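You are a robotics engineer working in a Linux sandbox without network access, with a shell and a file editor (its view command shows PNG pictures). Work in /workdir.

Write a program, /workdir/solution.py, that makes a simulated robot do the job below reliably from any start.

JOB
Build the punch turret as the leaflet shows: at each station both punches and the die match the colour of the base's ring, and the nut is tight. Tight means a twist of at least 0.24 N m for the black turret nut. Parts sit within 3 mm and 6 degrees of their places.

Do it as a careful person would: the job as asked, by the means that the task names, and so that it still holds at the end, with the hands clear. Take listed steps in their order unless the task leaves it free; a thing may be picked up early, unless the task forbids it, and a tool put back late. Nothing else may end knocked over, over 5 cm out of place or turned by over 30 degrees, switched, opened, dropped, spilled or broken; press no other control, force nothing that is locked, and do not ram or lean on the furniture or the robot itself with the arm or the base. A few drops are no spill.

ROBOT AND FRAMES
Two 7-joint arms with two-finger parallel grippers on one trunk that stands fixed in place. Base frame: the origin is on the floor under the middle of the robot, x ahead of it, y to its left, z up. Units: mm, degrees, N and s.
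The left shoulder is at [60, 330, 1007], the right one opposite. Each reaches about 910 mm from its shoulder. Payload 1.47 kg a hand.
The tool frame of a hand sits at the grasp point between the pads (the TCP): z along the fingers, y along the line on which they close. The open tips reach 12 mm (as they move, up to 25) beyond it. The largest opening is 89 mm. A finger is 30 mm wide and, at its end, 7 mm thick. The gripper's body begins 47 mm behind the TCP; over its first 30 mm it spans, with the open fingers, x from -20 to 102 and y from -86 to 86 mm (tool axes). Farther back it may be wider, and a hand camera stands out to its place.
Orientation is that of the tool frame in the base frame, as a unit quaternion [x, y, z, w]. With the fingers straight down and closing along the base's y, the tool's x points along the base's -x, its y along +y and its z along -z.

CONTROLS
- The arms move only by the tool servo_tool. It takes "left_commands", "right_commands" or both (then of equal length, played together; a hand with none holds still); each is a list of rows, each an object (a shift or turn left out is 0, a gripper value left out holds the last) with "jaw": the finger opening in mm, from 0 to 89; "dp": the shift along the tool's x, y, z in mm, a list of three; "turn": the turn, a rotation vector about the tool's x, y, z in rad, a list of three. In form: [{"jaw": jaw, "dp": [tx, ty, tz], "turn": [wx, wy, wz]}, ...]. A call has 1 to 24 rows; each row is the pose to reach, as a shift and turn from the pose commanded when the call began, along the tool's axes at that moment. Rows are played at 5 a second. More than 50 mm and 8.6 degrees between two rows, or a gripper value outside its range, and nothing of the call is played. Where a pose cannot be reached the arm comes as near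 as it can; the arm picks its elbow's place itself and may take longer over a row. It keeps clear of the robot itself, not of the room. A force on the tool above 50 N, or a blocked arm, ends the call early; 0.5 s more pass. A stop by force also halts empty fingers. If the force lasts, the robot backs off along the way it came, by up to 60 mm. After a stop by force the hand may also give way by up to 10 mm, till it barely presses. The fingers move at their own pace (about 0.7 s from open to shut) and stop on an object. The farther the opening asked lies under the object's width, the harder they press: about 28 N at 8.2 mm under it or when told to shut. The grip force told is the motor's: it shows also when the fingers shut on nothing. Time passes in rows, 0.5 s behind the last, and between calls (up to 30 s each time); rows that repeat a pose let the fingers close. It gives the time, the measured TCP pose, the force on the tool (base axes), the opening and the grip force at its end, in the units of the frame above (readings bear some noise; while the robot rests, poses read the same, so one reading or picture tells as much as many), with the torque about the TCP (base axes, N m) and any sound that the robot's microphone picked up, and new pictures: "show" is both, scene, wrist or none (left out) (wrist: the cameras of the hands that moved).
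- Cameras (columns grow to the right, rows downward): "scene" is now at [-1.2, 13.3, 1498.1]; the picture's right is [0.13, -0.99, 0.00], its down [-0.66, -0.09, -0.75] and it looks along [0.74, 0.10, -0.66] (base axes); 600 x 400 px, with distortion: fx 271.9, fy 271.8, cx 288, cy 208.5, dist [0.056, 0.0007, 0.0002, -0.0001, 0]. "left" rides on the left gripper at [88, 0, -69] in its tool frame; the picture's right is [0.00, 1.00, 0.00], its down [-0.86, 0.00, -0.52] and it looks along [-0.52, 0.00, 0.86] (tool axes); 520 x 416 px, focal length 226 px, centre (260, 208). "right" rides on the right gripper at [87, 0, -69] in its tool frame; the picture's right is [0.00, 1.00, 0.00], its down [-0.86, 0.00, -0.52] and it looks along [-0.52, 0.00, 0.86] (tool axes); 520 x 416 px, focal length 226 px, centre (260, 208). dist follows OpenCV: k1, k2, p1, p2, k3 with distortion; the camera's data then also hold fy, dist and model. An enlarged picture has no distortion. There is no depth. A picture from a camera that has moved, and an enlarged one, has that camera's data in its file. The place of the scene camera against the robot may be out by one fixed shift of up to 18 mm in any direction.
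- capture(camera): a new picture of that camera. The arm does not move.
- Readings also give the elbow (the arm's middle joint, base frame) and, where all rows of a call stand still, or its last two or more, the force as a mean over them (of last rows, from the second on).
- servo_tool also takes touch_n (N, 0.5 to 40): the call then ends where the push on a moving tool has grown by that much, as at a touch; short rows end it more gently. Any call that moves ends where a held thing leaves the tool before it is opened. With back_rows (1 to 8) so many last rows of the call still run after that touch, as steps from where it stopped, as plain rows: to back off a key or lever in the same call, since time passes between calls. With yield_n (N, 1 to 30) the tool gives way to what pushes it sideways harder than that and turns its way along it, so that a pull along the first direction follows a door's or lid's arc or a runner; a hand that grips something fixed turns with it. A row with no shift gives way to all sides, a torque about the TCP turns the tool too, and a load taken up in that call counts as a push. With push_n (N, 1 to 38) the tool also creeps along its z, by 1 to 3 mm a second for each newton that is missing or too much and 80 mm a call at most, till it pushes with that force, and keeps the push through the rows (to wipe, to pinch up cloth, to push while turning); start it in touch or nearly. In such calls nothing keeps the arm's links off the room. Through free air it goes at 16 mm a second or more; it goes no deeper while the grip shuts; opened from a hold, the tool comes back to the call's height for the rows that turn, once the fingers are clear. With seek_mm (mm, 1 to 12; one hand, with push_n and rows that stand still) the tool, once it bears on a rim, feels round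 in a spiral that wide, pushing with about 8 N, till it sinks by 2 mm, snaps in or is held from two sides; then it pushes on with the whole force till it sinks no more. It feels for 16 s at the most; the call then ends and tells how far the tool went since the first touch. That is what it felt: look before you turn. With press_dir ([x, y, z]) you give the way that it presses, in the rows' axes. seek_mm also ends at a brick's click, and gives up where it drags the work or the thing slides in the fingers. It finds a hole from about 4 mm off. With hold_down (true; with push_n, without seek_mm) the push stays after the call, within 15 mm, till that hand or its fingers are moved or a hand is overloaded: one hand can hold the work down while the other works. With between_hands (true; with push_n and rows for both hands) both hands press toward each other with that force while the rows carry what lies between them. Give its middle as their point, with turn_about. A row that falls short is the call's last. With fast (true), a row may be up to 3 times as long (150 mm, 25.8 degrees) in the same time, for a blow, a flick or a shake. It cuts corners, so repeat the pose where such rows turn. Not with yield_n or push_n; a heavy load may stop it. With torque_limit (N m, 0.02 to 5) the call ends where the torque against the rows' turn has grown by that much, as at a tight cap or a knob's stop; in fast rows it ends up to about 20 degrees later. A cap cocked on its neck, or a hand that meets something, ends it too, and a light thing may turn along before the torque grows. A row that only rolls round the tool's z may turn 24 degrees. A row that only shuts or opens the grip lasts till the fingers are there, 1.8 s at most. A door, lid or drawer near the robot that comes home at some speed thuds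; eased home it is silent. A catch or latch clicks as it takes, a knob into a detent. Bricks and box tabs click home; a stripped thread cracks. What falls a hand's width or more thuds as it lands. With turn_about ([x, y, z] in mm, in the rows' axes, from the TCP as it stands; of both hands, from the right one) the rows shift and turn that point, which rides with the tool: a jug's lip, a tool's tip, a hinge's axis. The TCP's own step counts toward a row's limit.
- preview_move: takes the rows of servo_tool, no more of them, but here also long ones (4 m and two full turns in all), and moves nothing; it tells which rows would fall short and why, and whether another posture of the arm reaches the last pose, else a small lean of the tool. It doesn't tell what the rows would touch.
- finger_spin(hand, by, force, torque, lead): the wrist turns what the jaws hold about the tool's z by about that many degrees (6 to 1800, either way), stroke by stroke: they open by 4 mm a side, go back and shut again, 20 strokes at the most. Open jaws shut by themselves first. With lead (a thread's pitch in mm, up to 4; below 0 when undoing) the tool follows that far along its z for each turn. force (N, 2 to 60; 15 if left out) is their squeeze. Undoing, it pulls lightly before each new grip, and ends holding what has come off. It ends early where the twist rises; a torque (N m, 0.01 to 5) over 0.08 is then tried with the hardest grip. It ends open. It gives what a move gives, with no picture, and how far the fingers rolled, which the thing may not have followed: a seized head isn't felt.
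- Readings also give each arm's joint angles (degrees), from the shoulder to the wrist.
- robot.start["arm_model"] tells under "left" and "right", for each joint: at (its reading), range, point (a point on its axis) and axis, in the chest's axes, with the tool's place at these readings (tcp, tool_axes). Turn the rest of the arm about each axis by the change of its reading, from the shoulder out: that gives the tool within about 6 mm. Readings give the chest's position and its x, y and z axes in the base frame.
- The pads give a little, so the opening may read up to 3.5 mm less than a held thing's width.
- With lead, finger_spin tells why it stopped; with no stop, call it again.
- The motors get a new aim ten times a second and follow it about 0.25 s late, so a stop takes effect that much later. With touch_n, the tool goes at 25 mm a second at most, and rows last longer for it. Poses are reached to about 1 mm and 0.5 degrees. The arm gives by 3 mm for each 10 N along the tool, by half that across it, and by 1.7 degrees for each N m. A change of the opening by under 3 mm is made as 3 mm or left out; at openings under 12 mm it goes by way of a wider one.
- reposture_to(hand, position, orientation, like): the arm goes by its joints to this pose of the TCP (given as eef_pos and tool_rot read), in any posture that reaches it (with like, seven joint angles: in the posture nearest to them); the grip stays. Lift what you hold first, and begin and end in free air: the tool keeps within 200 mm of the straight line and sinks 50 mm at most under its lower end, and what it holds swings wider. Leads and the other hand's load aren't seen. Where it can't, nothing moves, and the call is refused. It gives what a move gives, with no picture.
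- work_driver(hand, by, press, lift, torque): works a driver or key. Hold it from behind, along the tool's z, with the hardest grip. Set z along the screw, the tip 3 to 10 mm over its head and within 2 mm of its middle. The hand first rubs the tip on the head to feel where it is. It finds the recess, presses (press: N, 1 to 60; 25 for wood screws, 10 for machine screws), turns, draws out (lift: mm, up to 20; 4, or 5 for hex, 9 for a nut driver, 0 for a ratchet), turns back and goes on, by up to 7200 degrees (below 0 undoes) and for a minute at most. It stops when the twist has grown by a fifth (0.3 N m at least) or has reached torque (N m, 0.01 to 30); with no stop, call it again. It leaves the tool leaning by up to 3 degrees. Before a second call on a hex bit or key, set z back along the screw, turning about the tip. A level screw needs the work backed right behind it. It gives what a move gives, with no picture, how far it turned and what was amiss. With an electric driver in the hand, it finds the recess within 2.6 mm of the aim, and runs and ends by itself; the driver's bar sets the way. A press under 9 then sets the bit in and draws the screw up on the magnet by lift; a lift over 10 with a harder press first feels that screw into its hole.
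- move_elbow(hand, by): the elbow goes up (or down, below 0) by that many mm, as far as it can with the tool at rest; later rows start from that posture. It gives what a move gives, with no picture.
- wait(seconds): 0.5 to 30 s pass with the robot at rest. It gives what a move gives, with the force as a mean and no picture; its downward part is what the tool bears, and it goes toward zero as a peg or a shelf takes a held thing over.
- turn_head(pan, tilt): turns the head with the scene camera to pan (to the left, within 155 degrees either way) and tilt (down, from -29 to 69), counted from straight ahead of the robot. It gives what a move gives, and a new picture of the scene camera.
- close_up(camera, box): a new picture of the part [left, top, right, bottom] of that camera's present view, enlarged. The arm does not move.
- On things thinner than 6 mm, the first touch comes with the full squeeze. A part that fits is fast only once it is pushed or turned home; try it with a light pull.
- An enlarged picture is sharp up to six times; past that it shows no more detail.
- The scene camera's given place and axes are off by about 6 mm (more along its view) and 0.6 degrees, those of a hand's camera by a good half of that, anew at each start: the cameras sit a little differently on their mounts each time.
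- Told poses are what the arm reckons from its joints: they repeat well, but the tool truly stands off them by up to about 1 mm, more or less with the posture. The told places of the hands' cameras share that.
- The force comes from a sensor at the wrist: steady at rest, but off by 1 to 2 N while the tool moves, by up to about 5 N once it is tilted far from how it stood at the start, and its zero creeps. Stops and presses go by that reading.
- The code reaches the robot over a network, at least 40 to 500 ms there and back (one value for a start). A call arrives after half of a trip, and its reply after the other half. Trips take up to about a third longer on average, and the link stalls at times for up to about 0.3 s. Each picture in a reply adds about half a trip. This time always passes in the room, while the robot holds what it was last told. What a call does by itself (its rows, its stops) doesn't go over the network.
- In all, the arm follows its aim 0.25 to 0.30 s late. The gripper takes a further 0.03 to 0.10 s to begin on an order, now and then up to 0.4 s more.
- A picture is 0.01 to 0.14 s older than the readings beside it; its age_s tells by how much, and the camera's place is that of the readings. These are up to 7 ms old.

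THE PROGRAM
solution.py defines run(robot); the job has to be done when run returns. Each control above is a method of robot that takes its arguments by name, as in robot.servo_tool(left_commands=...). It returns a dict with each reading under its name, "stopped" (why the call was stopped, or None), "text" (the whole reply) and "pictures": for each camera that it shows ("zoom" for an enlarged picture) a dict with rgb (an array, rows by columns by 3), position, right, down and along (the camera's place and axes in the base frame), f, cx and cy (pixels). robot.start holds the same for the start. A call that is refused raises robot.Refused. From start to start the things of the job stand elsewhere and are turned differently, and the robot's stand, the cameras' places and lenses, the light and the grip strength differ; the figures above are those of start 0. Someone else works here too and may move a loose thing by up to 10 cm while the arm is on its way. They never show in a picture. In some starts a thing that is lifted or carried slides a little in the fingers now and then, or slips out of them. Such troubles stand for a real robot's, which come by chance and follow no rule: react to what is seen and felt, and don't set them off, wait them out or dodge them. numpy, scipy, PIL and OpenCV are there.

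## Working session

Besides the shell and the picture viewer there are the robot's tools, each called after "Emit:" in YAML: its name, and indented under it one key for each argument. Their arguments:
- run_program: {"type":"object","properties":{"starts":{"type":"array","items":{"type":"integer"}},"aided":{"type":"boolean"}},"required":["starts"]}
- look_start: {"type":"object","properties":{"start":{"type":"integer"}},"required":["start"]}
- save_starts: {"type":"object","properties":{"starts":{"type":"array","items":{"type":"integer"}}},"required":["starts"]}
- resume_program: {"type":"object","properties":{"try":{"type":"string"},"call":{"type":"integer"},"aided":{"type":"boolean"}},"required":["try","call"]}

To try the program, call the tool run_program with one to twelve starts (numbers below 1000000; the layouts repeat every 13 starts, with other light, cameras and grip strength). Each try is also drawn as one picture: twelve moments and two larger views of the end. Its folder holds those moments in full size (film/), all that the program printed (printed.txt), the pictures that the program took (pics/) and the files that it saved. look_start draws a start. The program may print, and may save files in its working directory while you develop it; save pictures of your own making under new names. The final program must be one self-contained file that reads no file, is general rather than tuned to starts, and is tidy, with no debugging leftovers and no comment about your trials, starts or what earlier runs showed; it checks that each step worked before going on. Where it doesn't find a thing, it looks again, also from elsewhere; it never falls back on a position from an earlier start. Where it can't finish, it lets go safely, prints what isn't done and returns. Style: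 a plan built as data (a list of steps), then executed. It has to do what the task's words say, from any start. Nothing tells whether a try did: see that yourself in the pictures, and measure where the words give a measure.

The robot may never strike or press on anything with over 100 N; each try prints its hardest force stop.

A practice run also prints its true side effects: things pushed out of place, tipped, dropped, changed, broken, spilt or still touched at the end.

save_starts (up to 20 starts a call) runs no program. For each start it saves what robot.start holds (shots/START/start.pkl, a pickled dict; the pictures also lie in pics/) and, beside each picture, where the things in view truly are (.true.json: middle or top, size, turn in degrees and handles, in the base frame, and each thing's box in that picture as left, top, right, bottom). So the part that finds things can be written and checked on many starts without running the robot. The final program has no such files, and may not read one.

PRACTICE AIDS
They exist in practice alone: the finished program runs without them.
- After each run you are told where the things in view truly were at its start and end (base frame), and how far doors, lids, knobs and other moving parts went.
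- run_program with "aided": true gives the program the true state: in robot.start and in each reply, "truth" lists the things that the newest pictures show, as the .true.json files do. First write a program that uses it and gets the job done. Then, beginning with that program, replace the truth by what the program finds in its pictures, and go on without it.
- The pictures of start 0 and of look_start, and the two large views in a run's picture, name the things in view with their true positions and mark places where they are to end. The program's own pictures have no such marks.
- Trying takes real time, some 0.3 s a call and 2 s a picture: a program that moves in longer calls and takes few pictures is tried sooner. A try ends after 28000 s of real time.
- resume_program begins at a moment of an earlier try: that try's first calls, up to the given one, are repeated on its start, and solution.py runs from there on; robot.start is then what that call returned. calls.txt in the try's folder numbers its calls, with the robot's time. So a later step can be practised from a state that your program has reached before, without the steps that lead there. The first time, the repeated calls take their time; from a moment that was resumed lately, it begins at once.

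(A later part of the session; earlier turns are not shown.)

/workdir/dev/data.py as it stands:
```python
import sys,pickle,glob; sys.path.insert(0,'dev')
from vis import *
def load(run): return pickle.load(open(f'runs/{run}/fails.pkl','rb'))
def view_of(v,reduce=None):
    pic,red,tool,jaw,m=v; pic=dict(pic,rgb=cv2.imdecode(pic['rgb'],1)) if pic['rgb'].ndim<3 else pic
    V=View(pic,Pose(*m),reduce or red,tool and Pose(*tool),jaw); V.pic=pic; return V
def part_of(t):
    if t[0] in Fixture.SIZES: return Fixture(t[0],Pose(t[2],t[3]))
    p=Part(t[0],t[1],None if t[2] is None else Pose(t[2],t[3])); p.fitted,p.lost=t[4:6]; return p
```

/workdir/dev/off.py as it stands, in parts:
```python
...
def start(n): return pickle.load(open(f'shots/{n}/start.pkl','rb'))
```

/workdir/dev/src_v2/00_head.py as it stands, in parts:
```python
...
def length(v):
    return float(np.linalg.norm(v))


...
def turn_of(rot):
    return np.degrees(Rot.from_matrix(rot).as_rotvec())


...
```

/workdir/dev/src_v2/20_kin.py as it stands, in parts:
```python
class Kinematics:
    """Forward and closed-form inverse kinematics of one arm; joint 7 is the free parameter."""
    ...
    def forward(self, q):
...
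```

```bash
cd /workdir; cat > dev/c3.py <<'E'
from data import *
S=start(1); k=Kinematics(S,'left')
for q0,q1,qs in ([[27,-22,-24,80,-10,90,0],[-10,48,8,48,49,111,-110],[7,-7,-11,99,41,72,-74]],[[-1,-27,20,108,-1,70,20],[37,14,2,128,-42,-27,28],[19,-6,12,126,-16,30,14]]):
    q0,q1,qs=np.radians([q0,q1,qs]); p1,R1,_,_=k.forward(q1)
    for f in np.arange(.3,.9,.05):
        q=q0+(qs-q0)/f; p,R,_,_=k.forward(q); print(round(f,2),np.degrees(q).round(),(p-p1).round(),length(turn_of(R@R1.T)).__round__())
E
python3 dev/c3.py
```

```text
0.3 [ -40.   28.   19.  143.  160.   30. -247.] [-173.  236. -372.] 85
0.35 [ -30.   21.   13.  134.  136.   39. -211.] [ -48.  228. -257.] 84
0.4 [ -23.   16.    9.  128.  118.   45. -185.] [   9.  184. -156.] 77
0.45 [ -17.   11.    5.  122.  103.   50. -164.] [ 26. 139. -81.] 69
0.5 [ -13.    8.    2.  118.   92.   54. -148.] [ 25. 104. -27.] 61
0.55 [  -9.    5.   -0.  115.   83.   57. -135.] [15. 78. 13.] 55
0.6 [  -6.    3.   -2.  112.   75.   60. -123.] [ 4. 60. 42.] 51
0.65 [  -4.    1.   -4.  109.   68.   62. -114.] [-8. 49. 65.] 48
0.7 [  -2.   -1.   -5.  107.   63.   64. -106.] [-20.  43.  83.] 47
0.75 [  0.  -2.  -7. 105.  58.  66. -99.] [-30.  39.  97.] 47
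0.8 [  2.  -3.  -8. 104.  54.  68. -93.] [-39.  38. 110.] 47
0.85 [  3.  -4.  -9. 102.  50.  69. -87.] [-47.  38. 121.] 49
0.9 [  5.  -5. -10. 101.  47.  70. -82.] [-55.  40. 130.] 50
0.3 [ 66.  43.  -7. 168. -51. -63.   0.] [-435.  180. -275.] 58
0.35 [ 56.  33.  -3. 159. -44. -44.   3.] [-321.  118. -281.] 46
0.4 [ 49.  25.   0. 153. -38. -30.   5.] [-219.   90. -257.] 38
0.45 [ 43.  20.   2. 148. -34. -19.   7.] [-140.   86. -223.] 33
0.5 [ 39.  15.   4. 144. -31. -10.   8.] [ -80.   93. -186.] 32
0.55 [ 35.  11.   5. 141. -28.  -3.   9.] [ -36.  106. -152.] 32
0.6 [ 32.   8.   7. 138. -26.   3.  10.] [  -4.  120. -120.] 33
0.65 [ 30.   5.   8. 136. -24.   8.  11.] [ 20. 135. -93.] 35
0.7 [ 28.   3.   9. 134. -22.  13.  11.] [ 37. 149. -68.] 37
0.75 [ 26.   1.   9. 132. -21.  17.  12.] [ 50. 162. -46.] 39
0.8 [ 24.  -1.  10. 130. -20.  20.  12.] [ 59. 174. -27.] 40
0.85 [ 23.  -2.  11. 129. -19.  23.  13.] [ 66. 185. -10.] 42
0.9 [ 21.  -4.  11. 128. -18.  26.  13.] [ 70. 194.   6.] 43
```

```bash
cd /workdir && wc -l src/*.py && cat dev/mk.sh && cat dev/_r.py && cat src/00_head.py src/10_parts.py src/20_kin.py
```

```text
   92 src/00_head.py
  222 src/10_parts.py
   67 src/20_kin.py
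   85 src/25_shape.py
  188 src/27_view.py
  222 src/30_arm.py
  170 src/40_bench.py
  212 src/50_eyes.py
  154 src/60_plan.py
  344 src/70_job.py
   53 src/90_run.py
 1809 total
python3 - "$@" <<'P'
import glob,sys
open('solution.py','w').write('\n\n'.join(open(f).read() for f in sorted(glob.glob('src/*.py'))+sys.argv[1:]))
P
STOP=99
DROPS=3; GO_ON=True; SEED=1
"""Builds the punch turret in the leaflet's order with a two-armed robot.

Units are mm, degrees and N.  A hand's attitude is given by its heading (the compass direction in which
the fingers point) and its tilt from straight down, with the hand camera on top.
"""
from collections import namedtuple
from functools import lru_cache, partial
from itertools import chain, groupby, islice, product

import cv2
import numpy as np
from scipy.optimize import least_squares
from scipy.spatial.transform import Rotation as Rot

UP = np.array([0.0, 0.0, 1.0])


class Setback(Exception):
    """A step went wrong in a way that a fresh look and another attempt may mend."""


def unit(v):
    return v / np.maximum(np.linalg.norm(v, axis=-1, keepdims=True), 1e-9)


def length(v):
    return float(np.linalg.norm(v))


def compass(angle):
    angle = np.radians(angle)
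    return np.stack([np.cos(angle), np.sin(angle), 0.0 * angle], -1)


def bearing(v):
    return np.degrees(np.arctan2(v[1], v[0]))


def wrap(angle, period=360.0):
    return (angle + period / 2) % period - period / 2


def turn(vector):
    """Rotation matrix of a rotation vector in degrees."""
    return Rot.from_rotvec(np.radians(vector)).as_matrix()


def turn_of(rot):
    return np.degrees(Rot.from_matrix(rot).as_rotvec())


def attitude(heading, tilt):
    ahead, c, s = compass(heading), np.cos(np.radians(tilt)), np.sin(np.radians(tilt))
    x, z = c * ahead + s * UP, s * ahead - c * UP
    return np.array([x, np.cross(z, x), z]).T


class Pose:
    """A rigid placement: position p and rotation matrix rot."""

    def __init__(self, p, rot=np.eye(3)):
        self.p, self.rot = np.array(p, float), rot

    def __call__(self, points):
        return np.asarray(points, float) @ self.rot.T + self.p

    def __mul__(self, other):
        return Pose(self(other.p), self.rot @ other.rot)

    def inverse(self):
        return Pose(-self.rot.T @ self.p, self.rot.T)

    def shifted(self, step):
        return Pose(self.p + step, self.rot)

    def spun(self, angle):
        return Pose(self.p, self.rot @ turn(UP * angle))

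    @property
    def axis(self):
        return self.rot[:, 2]

    @property
    def yaw(self):
        return bearing(self.rot[:, 0])

    @property
    def lean(self):
        return np.degrees(np.arccos(np.clip(self.rot[2, 2], -1, 1)))


ORIGIN = Pose([0, 0, 0])
BENCH_HEIGHT, BENCH_EDGE = 890.0, 400.0
BASE_PLACE = Pose([575, 100, BENCH_HEIGHT]).spun(-3)
STATIONS = compass(45 + 90 * np.arange(4)) * 47.0
TIP_RADIUS = {'red': 5.6, 'green': 3.6}
PLATES = ('base', 'die table', 'guide')
REVERSIBLE = ('spacer', 'nut')

# solids: stacked cylinders (radius, bottom, top), measured from the foot; outlines: the cue that tells each
# from its background; circles and holes: (radius, height, cue inside or outside), round its axis or round
# each station; band: radius, bottom and top of the coloured band on its wall; square: height of the square hole.
Shape = namedtuple('Shape', 'solids outlines circles holes band square', defaults=((), (), (), None, None))


@lru_cache(maxsize=None)
def shape_of(kind, colour):
    tip = TIP_RADIUS.get(colour, 0)
    return {
        'base': Shape([(76, 0, 30), (18, 30, 79), (12.8, 79, 201), (5, 201, 216)],
                      holes=[(20.5, 30, '+ring'), (14.4, 30, '-ring')]),
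        'lower punch': Shape([(12.6, 0, 8), (9.6, 18, 72), (tip, 76, 88.4), (8.3, 8, 18), (5, 72, 76), (2, 88, 90)],
                             3 * ['any'], [(tip - 0.65, 90, '-dark'), (11.8, 0, '+any')], band=(9.8, 34.2, 54.4)),
        'die table': Shape([(67.7, 0, 26.7), (17.8, 26.7, 49)], 2 * ['any'], holes=[(15.9, 26.7, '+any')], square=49),
        'die': Shape([(14.8, 0, 22)], band=(14.9, 8.3, 13.3), circles=[
            (13.7, 22, f'+{colour}'), (9, 22, f'-{colour}'), (14.3, 0, '+any'), (tip, 0, '+dark')]),
        'spacer': Shape([(18, 0, 42)], ['any'], [(r, z, cue) for z in (0, 42)
                                                 for r, cue in ((17.9, '+brass'), (13.3, '-brass'))]),
        'guide': Shape([(67.6, 0, 21.6), (17.7, 21.6, 36)], ['blue', 'any'], holes=[(10.4, 21.6, '+any')], square=36),
        'nut': Shape([(17.8, 0, 16)], ['dark'], [(5.1, 0, '+any'), (5.1, 16, '+any')]),
        'upper punch': Shape([(tip, 0, 16), (9.4, 16, 85), (12.3, 85, 94.2), (9, 94, 95)], 3 * ['dark'],
                             [(9.05, 95, f'+{colour}')], band=(9.8, 45, 61.5)),
    }[kind]


# The pads' lowest corner is `low` over the part's foot, and the part's axis is `ahead` of the pads' middle.
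Grip = namedtuple('Grip', 'tilt low ahead width')

# stock: height of the foot over the bench as the part is laid out, and what holds it there; plate and seat:
# the plate that takes it and the height of its foot over that plate's; fall: how far it may sink into its
# seat by itself; grips: those for a part that stands, the usual one first; side_grips: those for one that lies.
Handling = namedtuple('Handling', 'stock holder plate seat fall grips side_grips', defaults=[()])
HANDLING = {
    'base': Handling(0, None, None, 0, 0, [Grip(60, 83, 5, 20), Grip(45, 83, 5, 20)]),
    'lower punch': Handling(8, 'lower block', 'base', 14, 0, [Grip(60, 36.5, 10, 19), Grip(25, 52, 0, 19)],
                            [Grip(60, 33, 17, 19), Grip(72, 33, 16, 19), Grip(60, 21, 17, 19), Grip(45, 38, 17, 19),
                             Grip(90, 22, 12, 19), Grip(90, 40, 12, 19)]),
    'die table': Handling(10, 'board', 'base', 79, 0, [Grip(45, 29.5, 4, 36), Grip(25, 29.5, 0, 36)]),
    'die': Handling(8, 'rack plate', 'die table', 12, 12,
                    [Grip(60, 8, 8.5, 29.5), Grip(25, 8, 0, 29.5), Grip(60, 16.5, 10, 29.5)],
                    [Grip(68, 5.5, 12, 29.5), Grip(60, -4, 14, 29.5), Grip(90, -4, 11, 29.5), Grip(60, 16.5, 10, 29.5)]),
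    'spacer': Handling(10, 'board', 'die table', 49, 0, [Grip(45, 15, 3, 36), Grip(25, 15, 0, 36)],
                       [Grip(60, 10, 11, 36), Grip(45, 6, 11, 36), Grip(90, 6, 11, 36)]),
    'guide': Handling(10, 'board', 'die table', 91, 0, [Grip(45, 24, 4, 35), Grip(25, 24, 0, 35)]),
    'nut': Handling(10, 'board', 'guide', 45, 0, [Grip(45, 3, 4, 35), Grip(25, 3, 0, 35)],
                    [Grip(68, 2.5, 9, 35), Grip(90, -7, 11, 35)]),
    'upper punch': Handling(8, 'upper block', 'guide', -62, 52,
                            [Grip(60, 83.5, 10, 24.5), Grip(50, 83.5, 5, 24.5), Grip(60, 55, 10, 19)],
                            [Grip(60, 43, 17, 19), Grip(72, 43, 16, 19), Grip(45, 46, 17, 19), Grip(60, 22, 17, 19),
                             Grip(90, 24, 12, 19), Grip(90, 44, 12, 19)]),
}
KIT = ([(kind, None) for kind in PLATES + REVERSIBLE]
       + [(kind, colour) for kind in ('lower punch', 'die', 'upper punch') for colour in 2 * list(TIP_RADIUS)])


def column(centre, top, radius, half_length=0, half_width=0, yaw=0):
    """An obstacle that reaches up to some height, within a radius of a rectangle."""
    return centre[0], centre[1], top, radius, half_length, half_width, np.radians(yaw)


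class Part:
    """A thing of the kit and where it is believed to be: its foot, with its axis along z."""

    def __init__(self, kind, colour=None, pose=None):
        self.kind, self.colour, self.pose = kind, colour, pose
        self.shape = shape_of(kind, colour)
        self.height = max(top for _, _, top in self.shape.solids)
        self.radius = max(r for r, _, _ in self.shape.solids)
        self.fitted = self.lost = False
        self.fumbles = 0

    def __str__(self):
        return f'{self.colour} {self.kind}' if self.colour else self.kind

    def at(self, pose):
        return Part(self.kind, self.colour, pose)

    @property
    def middle(self):
        return self.pose(UP * self.height / 2)

    @property
    def lies(self):
        return 45 < self.pose.lean < 135

    def reversed(self, pose):
        """The pose that fills the same room with the part's ends exchanged."""
        return pose * Pose(UP * self.height, turn([180, 0, 0]))

    def attitudes(self, slopes=()):
        """Poses with its middle on the origin: upright and, given some slopes, upside down and on its side."""
        if self.kind in PLATES:
            tips = [np.zeros(3), *compass(np.arange(0, 360, 45)) * 15] if any(slopes) else [np.zeros(3)]
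            rots = [turn(tip) @ turn(UP * yaw) for tip, yaw in product(tips, range(-40, 50, 10))]
        else:
            ways = range(0, 180 if self.kind in REVERSIBLE else 360, 10 if self.height > 50 else 20)
            rots = [np.eye(3)] + [turn([180, 0, 0])] * (bool(slopes) and self.kind in ('die', 'upper punch'))
            rots += [turn(UP * way) @ turn([0, 90 + slope, 0]) for way, slope in product(ways, slopes)]
        return [Pose(-rot[:, 2] * self.height / 2, rot) for rot in rots]

    def resting(self, slopes=()):
        """The same attitudes, raised to rest on the origin."""
        return [pose.shifted(-UP * pose(self.hull())[:, 2].min()) for pose in self.attitudes(slopes)]

    def hull(self):
        """Points on its surface and axis, in its own frame."""
        ring = np.vstack([compass(np.arange(0, 360, 15 if self.radius > 30 else 30)), np.zeros(3)])
        return np.vstack([ring * r + z * UP for r, bottom, top in self.shape.solids
                          for z in np.linspace(bottom, top, int((top - bottom) / 20) + 2)])

    def columns(self):
        """Upright columns that contain it."""
        if self.pose.lean < 10:
            return [column(self.pose.p, self.pose.p[2] + top, r) for r, _, top in self.shape.solids]
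        return [column(p, p[2] + r, r) for r, bottom, top in self.shape.solids
                for p in self.pose(np.linspace(bottom, top, int((top - bottom) / r) + 2)[:, None] * UP)]

    def hides(self, points, eye):
        """Which of the points it hides from an eye."""
        back = self.pose.inverse()
        start = back(points)
        ray = back(eye) - start
        radius, bottom, top = np.array(self.shape.solids, float).T[:, :, None]
        rise = np.where(abs(ray[:, 2]) < 1e-6, 1e-6, ray[:, 2])
        ends = (np.array([bottom + 0.3, top - 0.3]) - start[:, 2]) / rise
        enter, leave = np.maximum(ends.min(0), 0), np.minimum(ends.max(0), 1)
        nearest = -(start[:, :2] * ray[:, :2]).sum(1) / ((ray[:, :2] ** 2).sum(1) + 1e-9)
        passing = start[:, :2] + np.clip(nearest, enter, leave)[..., None] * ray[:, :2]
        return ((enter < leave) & (np.linalg.norm(passing, axis=-1) < radius - 0.3)).any(0)

    def edges(self, eye):
        """The edges that face an eye, as rows of point, direction, way to the cue's side, and cue."""
        eye, shape, rows = self.pose.inverse()(eye), self.shape, []

        def add(points, along, across, cue):
            channel, sign = CUES[cue]
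            rows.append(np.column_stack([*np.broadcast_arrays(points, along, sign * across),
                                         np.full(len(points), channel)]))

        def spokes(radius):
            return compass(np.linspace(0, 360, int(np.clip(3 * radius, 16, 72)), endpoint=False))

        def circle(out, radius, centre, across, cue):
            add(centre + out * radius, np.cross(UP, out), across, cue)

        def walls(radius, bottom, top, cue):
            half = np.degrees(np.arccos(min(1, radius / np.hypot(*eye[:2]))))
            heights = np.arange(bottom + 1.5, top - 1, 2.5)[:, None] * UP
            for out in compass(bearing(eye) + np.array([half, -half])) if half > 25 else ():
                add(out * radius + heights, UP, -out, cue)

        for (radius, bottom, top), outline in zip(shape.solids, shape.outlines):
            out = spokes(radius)
            walls(radius, bottom, top, outline)
            for z, face_seen in ((bottom, eye[2] < bottom), (top, eye[2] > top)):
                wall_seen = out @ eye > radius
                shown = wall_seen | face_seen if outline == 'any' else wall_seen != face_seen
                inward = -out[shown] * radius + UP * ((bottom + top) / 2 - z)
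                circle(out[shown], radius, z * UP, inward, outline)
        for marks, centres in ((shape.circles, [np.zeros(3)]), (shape.holes, STATIONS)):
            for (radius, z, cue), centre in product(marks, centres):
                if (eye[2] > z) == (z > 0):
                    out = spokes(radius)
                    circle(out, radius, centre + z * UP, -out if cue[0] == '+' else out, cue[1:])
        if shape.band:
            radius, *ends = shape.band
            out = spokes(radius)
            out = out[(unit(eye - out * radius - ends[1] * UP) * out).sum(1) * np.ptp(ends) > 2]
            walls(*shape.band, self.colour)
            for z, way in zip(ends, (UP, -UP)):
                circle(out, radius, z * UP, way, self.colour)
        for out in compass(np.arange(0, 360, 90)) if shape.square else ():
            side = np.cross(UP, out)
            add(out * 10.3 + shape.square * UP + np.linspace(-8, 8, 9)[:, None] * side, side, out, 'any')
        rows = np.vstack(rows or [np.zeros((0, 10))])
        return np.column_stack([self.pose(rows[:, :3]), rows[:, 3:6] @ self.pose.rot.T,
                                rows[:, 6:9] @ self.pose.rot.T, rows[:, 9]])


class Fixture:
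    """A box that stays where it is: the board, the pieces of the rack, or the leaflet."""
    SIZES = {'board': (420, 170, 10), 'rack plate': (240, 260, 8), 'lower block': (44, 260, 17),
             'upper block': (44, 260, 50), 'leaflet': (2, 420, 297)}
    colour = None
    fitted = lost = False

    def __init__(self, kind, pose):
        self.kind, self.pose, self.size = kind, pose, np.array(self.SIZES[kind], float)

    def at(self, pose):
        return Fixture(self.kind, pose)

    @property
    def middle(self):
        return self.pose(UP * self.size[2] / 2)

    def columns(self):
        """Upright columns that contain it: one, or a flight of them if it leans."""
        steps = self.pose(np.linspace(0, self.size[2], 7 if self.pose.lean > 1 else 2)[:, None] * UP)
        return [column((a + b) / 2, b[2], 0, (self.size[0] + length((b - a)[:2])) / 2, self.size[1] / 2, self.pose.yaw)
                for a, b in zip(steps, steps[1:])]

    def hides(self, points, eye):
        """Which of the points it hides from an eye."""
        start, end = ((np.asarray(p) - self.middle) @ self.pose.rot for p in (points, eye))
        half = np.maximum(self.size / 2 - 0.3, 0)
        ends = (np.array([-half, half])[:, None] - start) / (end - start + 1e-9)
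        return np.maximum(ends.min(0).max(1), 0) < np.minimum(ends.max(0).min(1), 1)

    def edges(self, eye):
        """The outline of its front, in the form of Part.edges."""
        corners = self.pose(self.size * [(-0.5, -0.5, 0), (-0.5, 0.5, 0), (-0.5, 0.5, 1), (-0.5, -0.5, 1)])
        return np.array([(*point, *unit(b - a), *unit(self.middle - point), CUES['any'][0])
                         for a, b in zip(corners, np.roll(corners, 1, 0)) for point in np.linspace(a, b, 40)])
class Kinematics:
    """Forward and closed-form inverse kinematics of one arm; joint 7 is the free parameter."""

    def __init__(self, start, side):
        model = start['arm_model'][side]
        chest = np.array(start['chest position'], float)
        self.at = np.radians(model['at'])
        self.low, self.high = np.radians(model['range']).T
        self.points = np.array(model['point']) + chest
        self.axes = unit(np.array(model['axis'], float))
        self.tcp = np.array(model['tcp']) + chest
        self.tool = Rot.from_matrix(np.array(model['tool_axes']).T).as_matrix()
        tcp, _, points, axes = self.forward(np.zeros(7))
        self.shoulder = points[0]
        self.sense = np.sign(axes[0, 2])
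        self.upper = (points[3] - points[0])[[0, 2]]
        self.fore = (points[5] - points[3])[[0, 2]]
        self.hand = (tcp - points[5])[[0, 2]]

    def forward(self, q):
        rot, shift, points, axes = np.eye(3), np.zeros(3), [], []
        turns = Rot.from_rotvec(self.axes * (q - self.at)[:, None]).as_matrix()
        for point, axis, turn in zip(self.points, self.axes, turns):
            points.append(rot @ point + shift)
            axes.append(rot @ axis)
            shift = shift + rot @ (point - turn @ point)
            rot = rot @ turn
        return rot @ self.tcp + shift, rot @ self.tool, np.array(points), np.array(axes)

    def postures(self, p, rot):
        """All postures (rad) for a pose, with their elbows, wrists and spare reach."""
        roll = np.tile(np.radians(np.arange(-170, 171, 2.5)), 2)
        branch = np.repeat([1, -1], len(roll) // 2)
        z = rot[:, 2]
        x6 = -np.cos(roll)[:, None] * rot[:, 0] + np.sin(roll)[:, None] * rot[:, 1]
        y6 = np.cross(z, x6)
        wrist = p - self.hand[1] * z - self.hand[0] * x6
        span = np.linalg.norm(wrist - self.shoulder, axis=1)
        d = (wrist - self.shoulder) / span[:, None]
        a, b = np.hypot(*self.upper), np.hypot(*self.fore)
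        bend = (span ** 2 - a * a - b * b) / (2 * a * b)
        q4 = np.arccos(np.clip(bend, -1, 1)) + np.arctan2(*self.upper) - np.arctan2(*self.fore)
        c4, s4 = np.cos(q4), np.sin(q4)
        chord = np.arctan2(self.upper[0] + c4 * self.fore[0] + s4 * self.fore[1],
                           self.upper[1] - s4 * self.fore[0] + c4 * self.fore[1])
        cone = q4 - chord
        along = (y6 * d).sum(1)
        e1 = unit(y6 - along[:, None] * d)
        k = -along / (np.tan(cone) * np.sqrt(1 - along ** 2) + 1e-9)
        side = k[:, None] * e1 + (branch * np.sqrt(np.clip(1 - k * k, 0, 1)))[:, None] * np.cross(d, e1)
        z3 = np.cos(chord)[:, None] * d - np.sin(chord)[:, None] * side
        x3 = np.sin(chord)[:, None] * d + np.cos(chord)[:, None] * side
        y3 = np.cross(z3, x3)
        z4 = c4[:, None] * z3 + s4[:, None] * x3
        x4 = np.cross(y3, z4)
        q5 = np.arctan2(-(y6 * x4).sum(1), (y6 * y3).sum(1))
        q6 = np.arctan2(np.cross(y6, z4) @ z, z4 @ z)
        elbow = self.shoulder + self.upper[0] * x3 + self.upper[1] * z3
        found = []
        for s in (1, -1):
            q = np.stack([self.sense * np.arctan2(s * z3[:, 1], s * z3[:, 0]),
                          s * np.arccos(np.clip(z3[:, 2], -1, 1)),
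                          self.sense * np.arctan2(s * y3[:, 2], -s * x3[:, 2]),
                          q4, self.sense * q5, q6, self.sense * roll], 1)
            good = (abs(bend) < 1) & (abs(k) < 1) & ((q > self.low) & (q < self.high)).all(1)
            found.append((q[good], elbow[good], wrist[good], (a + b - span)[good]))
        return [np.concatenate(column) for column in zip(*found)]
```

```bash
cd /workdir && cat src/30_arm.py
```

```text
def round_the_turret(first, last, berth, pitch):
    """Spots from one to another that pass the turret on the robot's side at some distance, and stay over the bench."""
    ends = np.array([(bearing(p) % 360, length(p[:2]), p[2]) for p in (first - BASE_PLACE.p, last - BASE_PLACE.p)])
    angle, radius, z = np.linspace(*ends, int(abs(ends[1, 0] - ends[0, 0]) / pitch) + 3)[1:-1].T
    spots = BASE_PLACE.p + compass(angle) * np.maximum(radius, berth)[:, None] + UP * z[:, None]
    spots[:, 0] = np.maximum(spots[:, 0], BASE_PLACE.p[0] - berth)
    return [first, *spots, last]


class Arm:
    """One arm with its hand camera: readings, straight moves and moves by the joints."""

    def __init__(self, robot, side):
        self.robot, self.side = robot, side
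        self.kin = Kinematics(robot.start, side)
        self.mount = ORIGIN
        self.load = self.grasp = self.load_width = self.taken_from = None
        self.note(robot.start)
        self.aim = self.pose
        whole = View(robot.start['pictures'][side], self.mount)
        self.lens, self.optics = self.pose.inverse() * whole.camera, (whole.f, whole.centre, whole.size)

    def note(self, reply):
        """Takes over the readings of a reply, and notices when the load has gone."""
        def read(name):
            return np.array(reply[f'{self.side}_{name}'], float)
        self.pose = Pose(read('eef_pos'), Rot.from_quat(read('tool_rot')).as_matrix())
        self.joints = np.radians(read('joint angles'))
        self.force, self.width = read('contact_force'), float(read('gripper_width'))
        self.stopped = reply['stopped'] or ''
        if self.stopped:
            self.aim = self.pose
        if self.load:
            part = self.load
            part.pose = self.pose * self.grasp
            if self.width < self.load_width - 7 or 'left the tool' in self.stopped:
                self.load, part.lost = None, True
                raise Setback(f'the {part} slipped out of the {self.side} hand')

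    def rest(self, seconds=0.5):
        self.note(self.robot.wait(seconds=seconds))

    def servo(self, rows, **options):
        self.note(self.robot.servo_tool(**{self.side + '_commands': rows}, **options))

    def move(self, goal, step=30.0, **options):
        """Straight move of the commanded pose; tells whether it ran to its end."""
        while True:
            change = self.aim.inverse() * goal
            spin = turn_of(change.rot)
            count = max(1, int(np.ceil(max(length(change.p) / step, length(spin) / 6))))
            shares = np.arange(1, min(count, 24) + 1) / count
            self.aim = self.aim * Pose(change.p * shares[-1], turn(spin * shares[-1]))
            self.servo([{'dp': list(change.p * s), 'turn': list(np.radians(spin) * s)} for s in shares], **options)
            if self.stopped or count <= 24:
                return not self.stopped

    def shift(self, offset, **options):
        return self.move(self.aim.shifted(offset), **options)

    def set_jaw(self, jaw):
        if abs(jaw - self.width) > 2:
            self.servo([{'jaw': float(jaw)}])

    def settle(self, goal, point=PAD_MIDDLE, within=0.4):
        """Gently brings a point of the tool to where the goal has it; gives the distance that is left."""
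        for _ in range(5):
            miss, twist = goal(point) - self.pose(point), turn_of(goal.rot @ self.pose.rot.T)
            if length(miss * [1, 1, 0.5]) < within and length(twist) < 0.5:
                break
            gain = 1.0 if length(miss) > 2 else 0.6
            rot = turn(twist * gain * (length(twist) > 0.35)) @ self.aim.rot
            if not self.move(Pose(self.aim(point) + gain * miss - rot @ point, rot), touch_n=7):
                break
        return length(goal(point) - self.pose(point))

    def postures(self, tool, columns):
        """The usable postures for a pose and their costs: elbow high, joints and reach to spare."""
        q, elbow, wrist, spare = self.kin.postures(tool.p, tool.rot)
        if not len(q):
            return q, np.zeros(0)
        to_limit = np.minimum(q - self.kin.low, self.kin.high - q).min(1)
        room = link_gaps(tool, elbow, wrist, columns)
        cost = (np.clip(1260 - elbow[:, 2], 0, None) / 60 + 0.5 * abs(q[:, 2]) + 0.3 * abs(q[:, 4])
                + 8 * np.clip(0.35 - to_limit, 0, 1) + np.clip(35 - spare, 0, None) / 8
                + 4 * np.clip(0.25 - abs(q[:, 5]), 0, 1) + np.clip(45 - room, 0, None) / 8)
        usable = (room > 8) & (elbow[:, 2] > self.kin.shoulder[2] + 70)
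        return q[usable], cost[usable]

    def posture(self, tool, columns, near=None, pull=1.5):
        """The best posture for a pose and its cost, which may include the joints' way from another."""
        q, cost = self.postures(tool, columns)
        if not len(q):
            return None, np.inf
        if near is not None:
            cost = cost + pull * np.linalg.norm(q - near, axis=1)
        return q[np.argmin(cost)], cost.min()

    def body(self):
        """Points of the gripper and of what it carries."""
        points = hand_points(int(self.width) + 1)[::3]
        return np.vstack([points, self.grasp(self.load.hull())]) if self.load else points

    def first_usable(self, poses, columns):
        """The first of some poses that the arm reaches with room round the hand, else the last."""
        return next((pose for pose in poses if gaps(pose(self.body()), columns).min() > 10
                     and self.posture(pose, columns)[0] is not None), poses[-1])

    def swing_gap(self, q0, q1, columns):
        """Least clearance on the way from one posture to another, or the first sign that there is none."""
        body, least = self.body(), np.inf
        for q in np.linspace(q0, q1, int(abs(q1 - q0).max() / 0.04) + 2):
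            p, rot, joints, _ = self.kin.forward(q)
            tool = Pose(p, rot)
            gap = min(gaps(tool(body), columns).min(), link_gaps(tool, joints[3:4], joints[5:6], columns)[0] + 10)
            if gap < min(least - 3, 0) and np.isfinite(least):
                return gap
            least = min(least, gap)
        return least

    def home(self):
        side = np.sign(self.kin.shoulder[1])
        return Pose(self.kin.shoulder + [360, 150 * side, 190], attitude(15 * side, 25))

    def follow(self, poses, last, columns):
        """The smoothest chain of postures through some poses that ends in a given one, or None."""
        chains, costs = self.joints[None, None], np.zeros(1)
        for q, cost in (*(self.postures(pose, columns) for pose in poses), (last[None], 0)):
            if not len(q):
                return None
            totals = costs[:, None] + 4 * ((chains[:, -1, None] - q) ** 2).sum(2)
            chains, costs = np.concatenate([chains[totals.argmin(0)], q[:, None]], 1), totals.min(0) + 0.3 * cost
        return list(chains[0]) if abs(np.diff(chains[0], axis=0)).max() < 1.6 else None

    def low_ways(self, goal, q, columns):
        """Ways that keep a load close to the bench: straight or round the turret, and rising only near the goal."""
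        twist, body = turn_of(goal.rot @ self.pose.rot.T), self.body()
        rises = {0, 25, 60, 120, max(0, round(goal.p[2] - self.pose.p[2]))}
        ways = product(rises, (0, 50, 110), (0, 100, 130), (1, 3))
        for rise, back, berth, fineness in sorted(ways, key=lambda way: np.dot(way, (2, 1, 0.7, 40))):
            first, high = self.pose.shifted(UP * rise), goal.shifted(rear_of(goal) * back)
            last = high.p + UP * min(0, first.p[2] - high.p[2])
            if berth:
                spots = round_the_turret(first.p, last, berth, 45 / fineness)
            else:
                count = max(length(last - first.p) / 130, length(twist) / 40)
                spots = np.linspace(first.p, last, int(count * fineness) + 2)
            poses = [Pose(spot, turn(twist * share) @ first.rot)
                     for spot, share in zip(spots, np.linspace(0, 1, len(spots)))]
            if back and high.p[2] > last[2] + 10:
                poses.append(high)
            poses = [pose for pose in poses if min(length(pose.p - end.p) for end in (self.pose, goal)) > 10]
            if all(pose.p[0] > BENCH_EDGE + 30 and gaps(pose(body), columns).min() > 8 for pose in poses):
                yield self.follow(poses, q, columns)

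    def high_ways(self, goal, q, columns):
        """Ways by postures above and behind the two ends and high over the bench, the shortest first."""
        def exits(tool, near):
            back = unit((self.kin.shoulder - tool.p) * [1, 1, 0])
            above = [self.posture(tool.shifted(rise * UP + retreat * back), columns, near, 6)[0]
                     for rise, retreat in ((50, 20), (110, 0), (110, 60), (170, 100))]
            above = [[via] for via in above if via is not None]
            aloft = [self.posture(Pose(self.kin.shoulder * [1, y, 1] + [400, 0, z], rot), columns, near, 6)[0]
                     for y, z, rot in product((0.5, 1.2), (230, 350), (tool.rot, attitude(0, 30)))]
            return [[]] + above + [first + [via] for first in [[]] + above[1:2] for via in aloft if via is not None]
        yield [self.joints, q]
        ways = [[self.joints, *a, *b[::-1], q] for a, b in product(exits(self.pose, self.joints), exits(goal, q))]
        yield from sorted(ways, key=lambda way: sum(length(b - a) + 1 for a, b in zip(way, way[1:])))

    def travel(self, goal, columns, near=None):
        """Goes by the joints to a pose in free air, on a way that clears all known things."""
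        q, _ = self.posture(goal, columns, near)
        if q is None:
            raise Setback(f'the {self.side} arm cannot reach {goal.p.round()}')
        gap = lru_cache(maxsize=None)(lambda a, b: self.swing_gap(np.array(a), np.array(b), columns))
        at_ends = min(gap(tuple(k), tuple(k)) for k in (self.joints, q)) - 3
        choices = [(self.low_ways, 10)] * bool(self.load) + [(self.high_ways, 25), (self.high_ways, 10)]
        for ways, margin in choices:
            for way in filter(None, ways(goal, q, columns)):
                if all(gap(tuple(a), tuple(b)) >= min(margin, at_ends) for a, b in zip(way, way[1:])):
                    for via in way[1:]:
                        self.swing(via)
                    return
        raise Setback(f'no clear way for the {self.side} arm to {goal.p.round()}')

    def swing(self, q, splits=5):
        """Moves the joints evenly to a posture, in halves where the way bulges or is refused."""
        path = np.array([self.kin.forward(k)[0] for k in np.linspace(self.joints, q, 9)])
        bulge = np.linspace(path[0], path[-1], 9) - path
        p, rot, _, _ = self.kin.forward(q)
        try:
            if np.linalg.norm(bulge, axis=1).max() < 150 and bulge[:, 2].max() < 40:
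                reply = self.robot.reposture_to(hand=self.side, position=list(p), like=list(np.degrees(q)),
                                                orientation=list(Rot.from_matrix(rot).as_quat()))
                self.aim = Pose(p, rot)
                self.note(reply)
                if self.stopped:
                    raise Setback(f'the {self.side} arm was stopped: {self.stopped}')
                return
        except self.robot.Refused:
            pass
        if not splits:
            raise Setback(f'the {self.side} arm refuses to go to {p.round()}')
        self.swing((self.joints + q) / 2, splits - 1)
        self.swing(q, splits - 1)

    def viewpoint(self, point, heading, tilt, distance):
        """The tool pose from which the camera sees a point just above the fingers."""
        rot = attitude(heading, tilt)
        return Pose(point - rot @ self.lens([0, -0.15 * distance, distance]), rot)

    def look(self, parts, margin):
        """A view of the hand camera, enlarged to show some parts with a margin round them."""
        camera, (f, middle, size) = self.pose * self.lens * self.mount, self.optics
        seen = camera.inverse()(np.vstack([parts[0].middle, *(part.edges(camera.p)[:, :3] for part in parts)]))
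        depths = np.maximum(seen[:, 2:], 50)
        low, high = (np.clip(middle + f * (seen[:, :2] + side) / depths, 0, size) for side in (-margin, margin))
        half = np.clip(((high.max(0) - low.min(0)) / size).max(), 1 / 6, 1) * size / 2
        centre = np.clip((high.max(0) + low.min(0)) / 2, half, size - half)
        box = [int(round(v)) for v in (*(centre - half), *(centre + half))]
        picture = self.robot.close_up(camera=self.side, box=box)['pictures']['zoom']
        return View(picture, self.mount, max(1, FINEST_PIXEL * picture['f'] / depths.mean()), self.pose, self.width)
```

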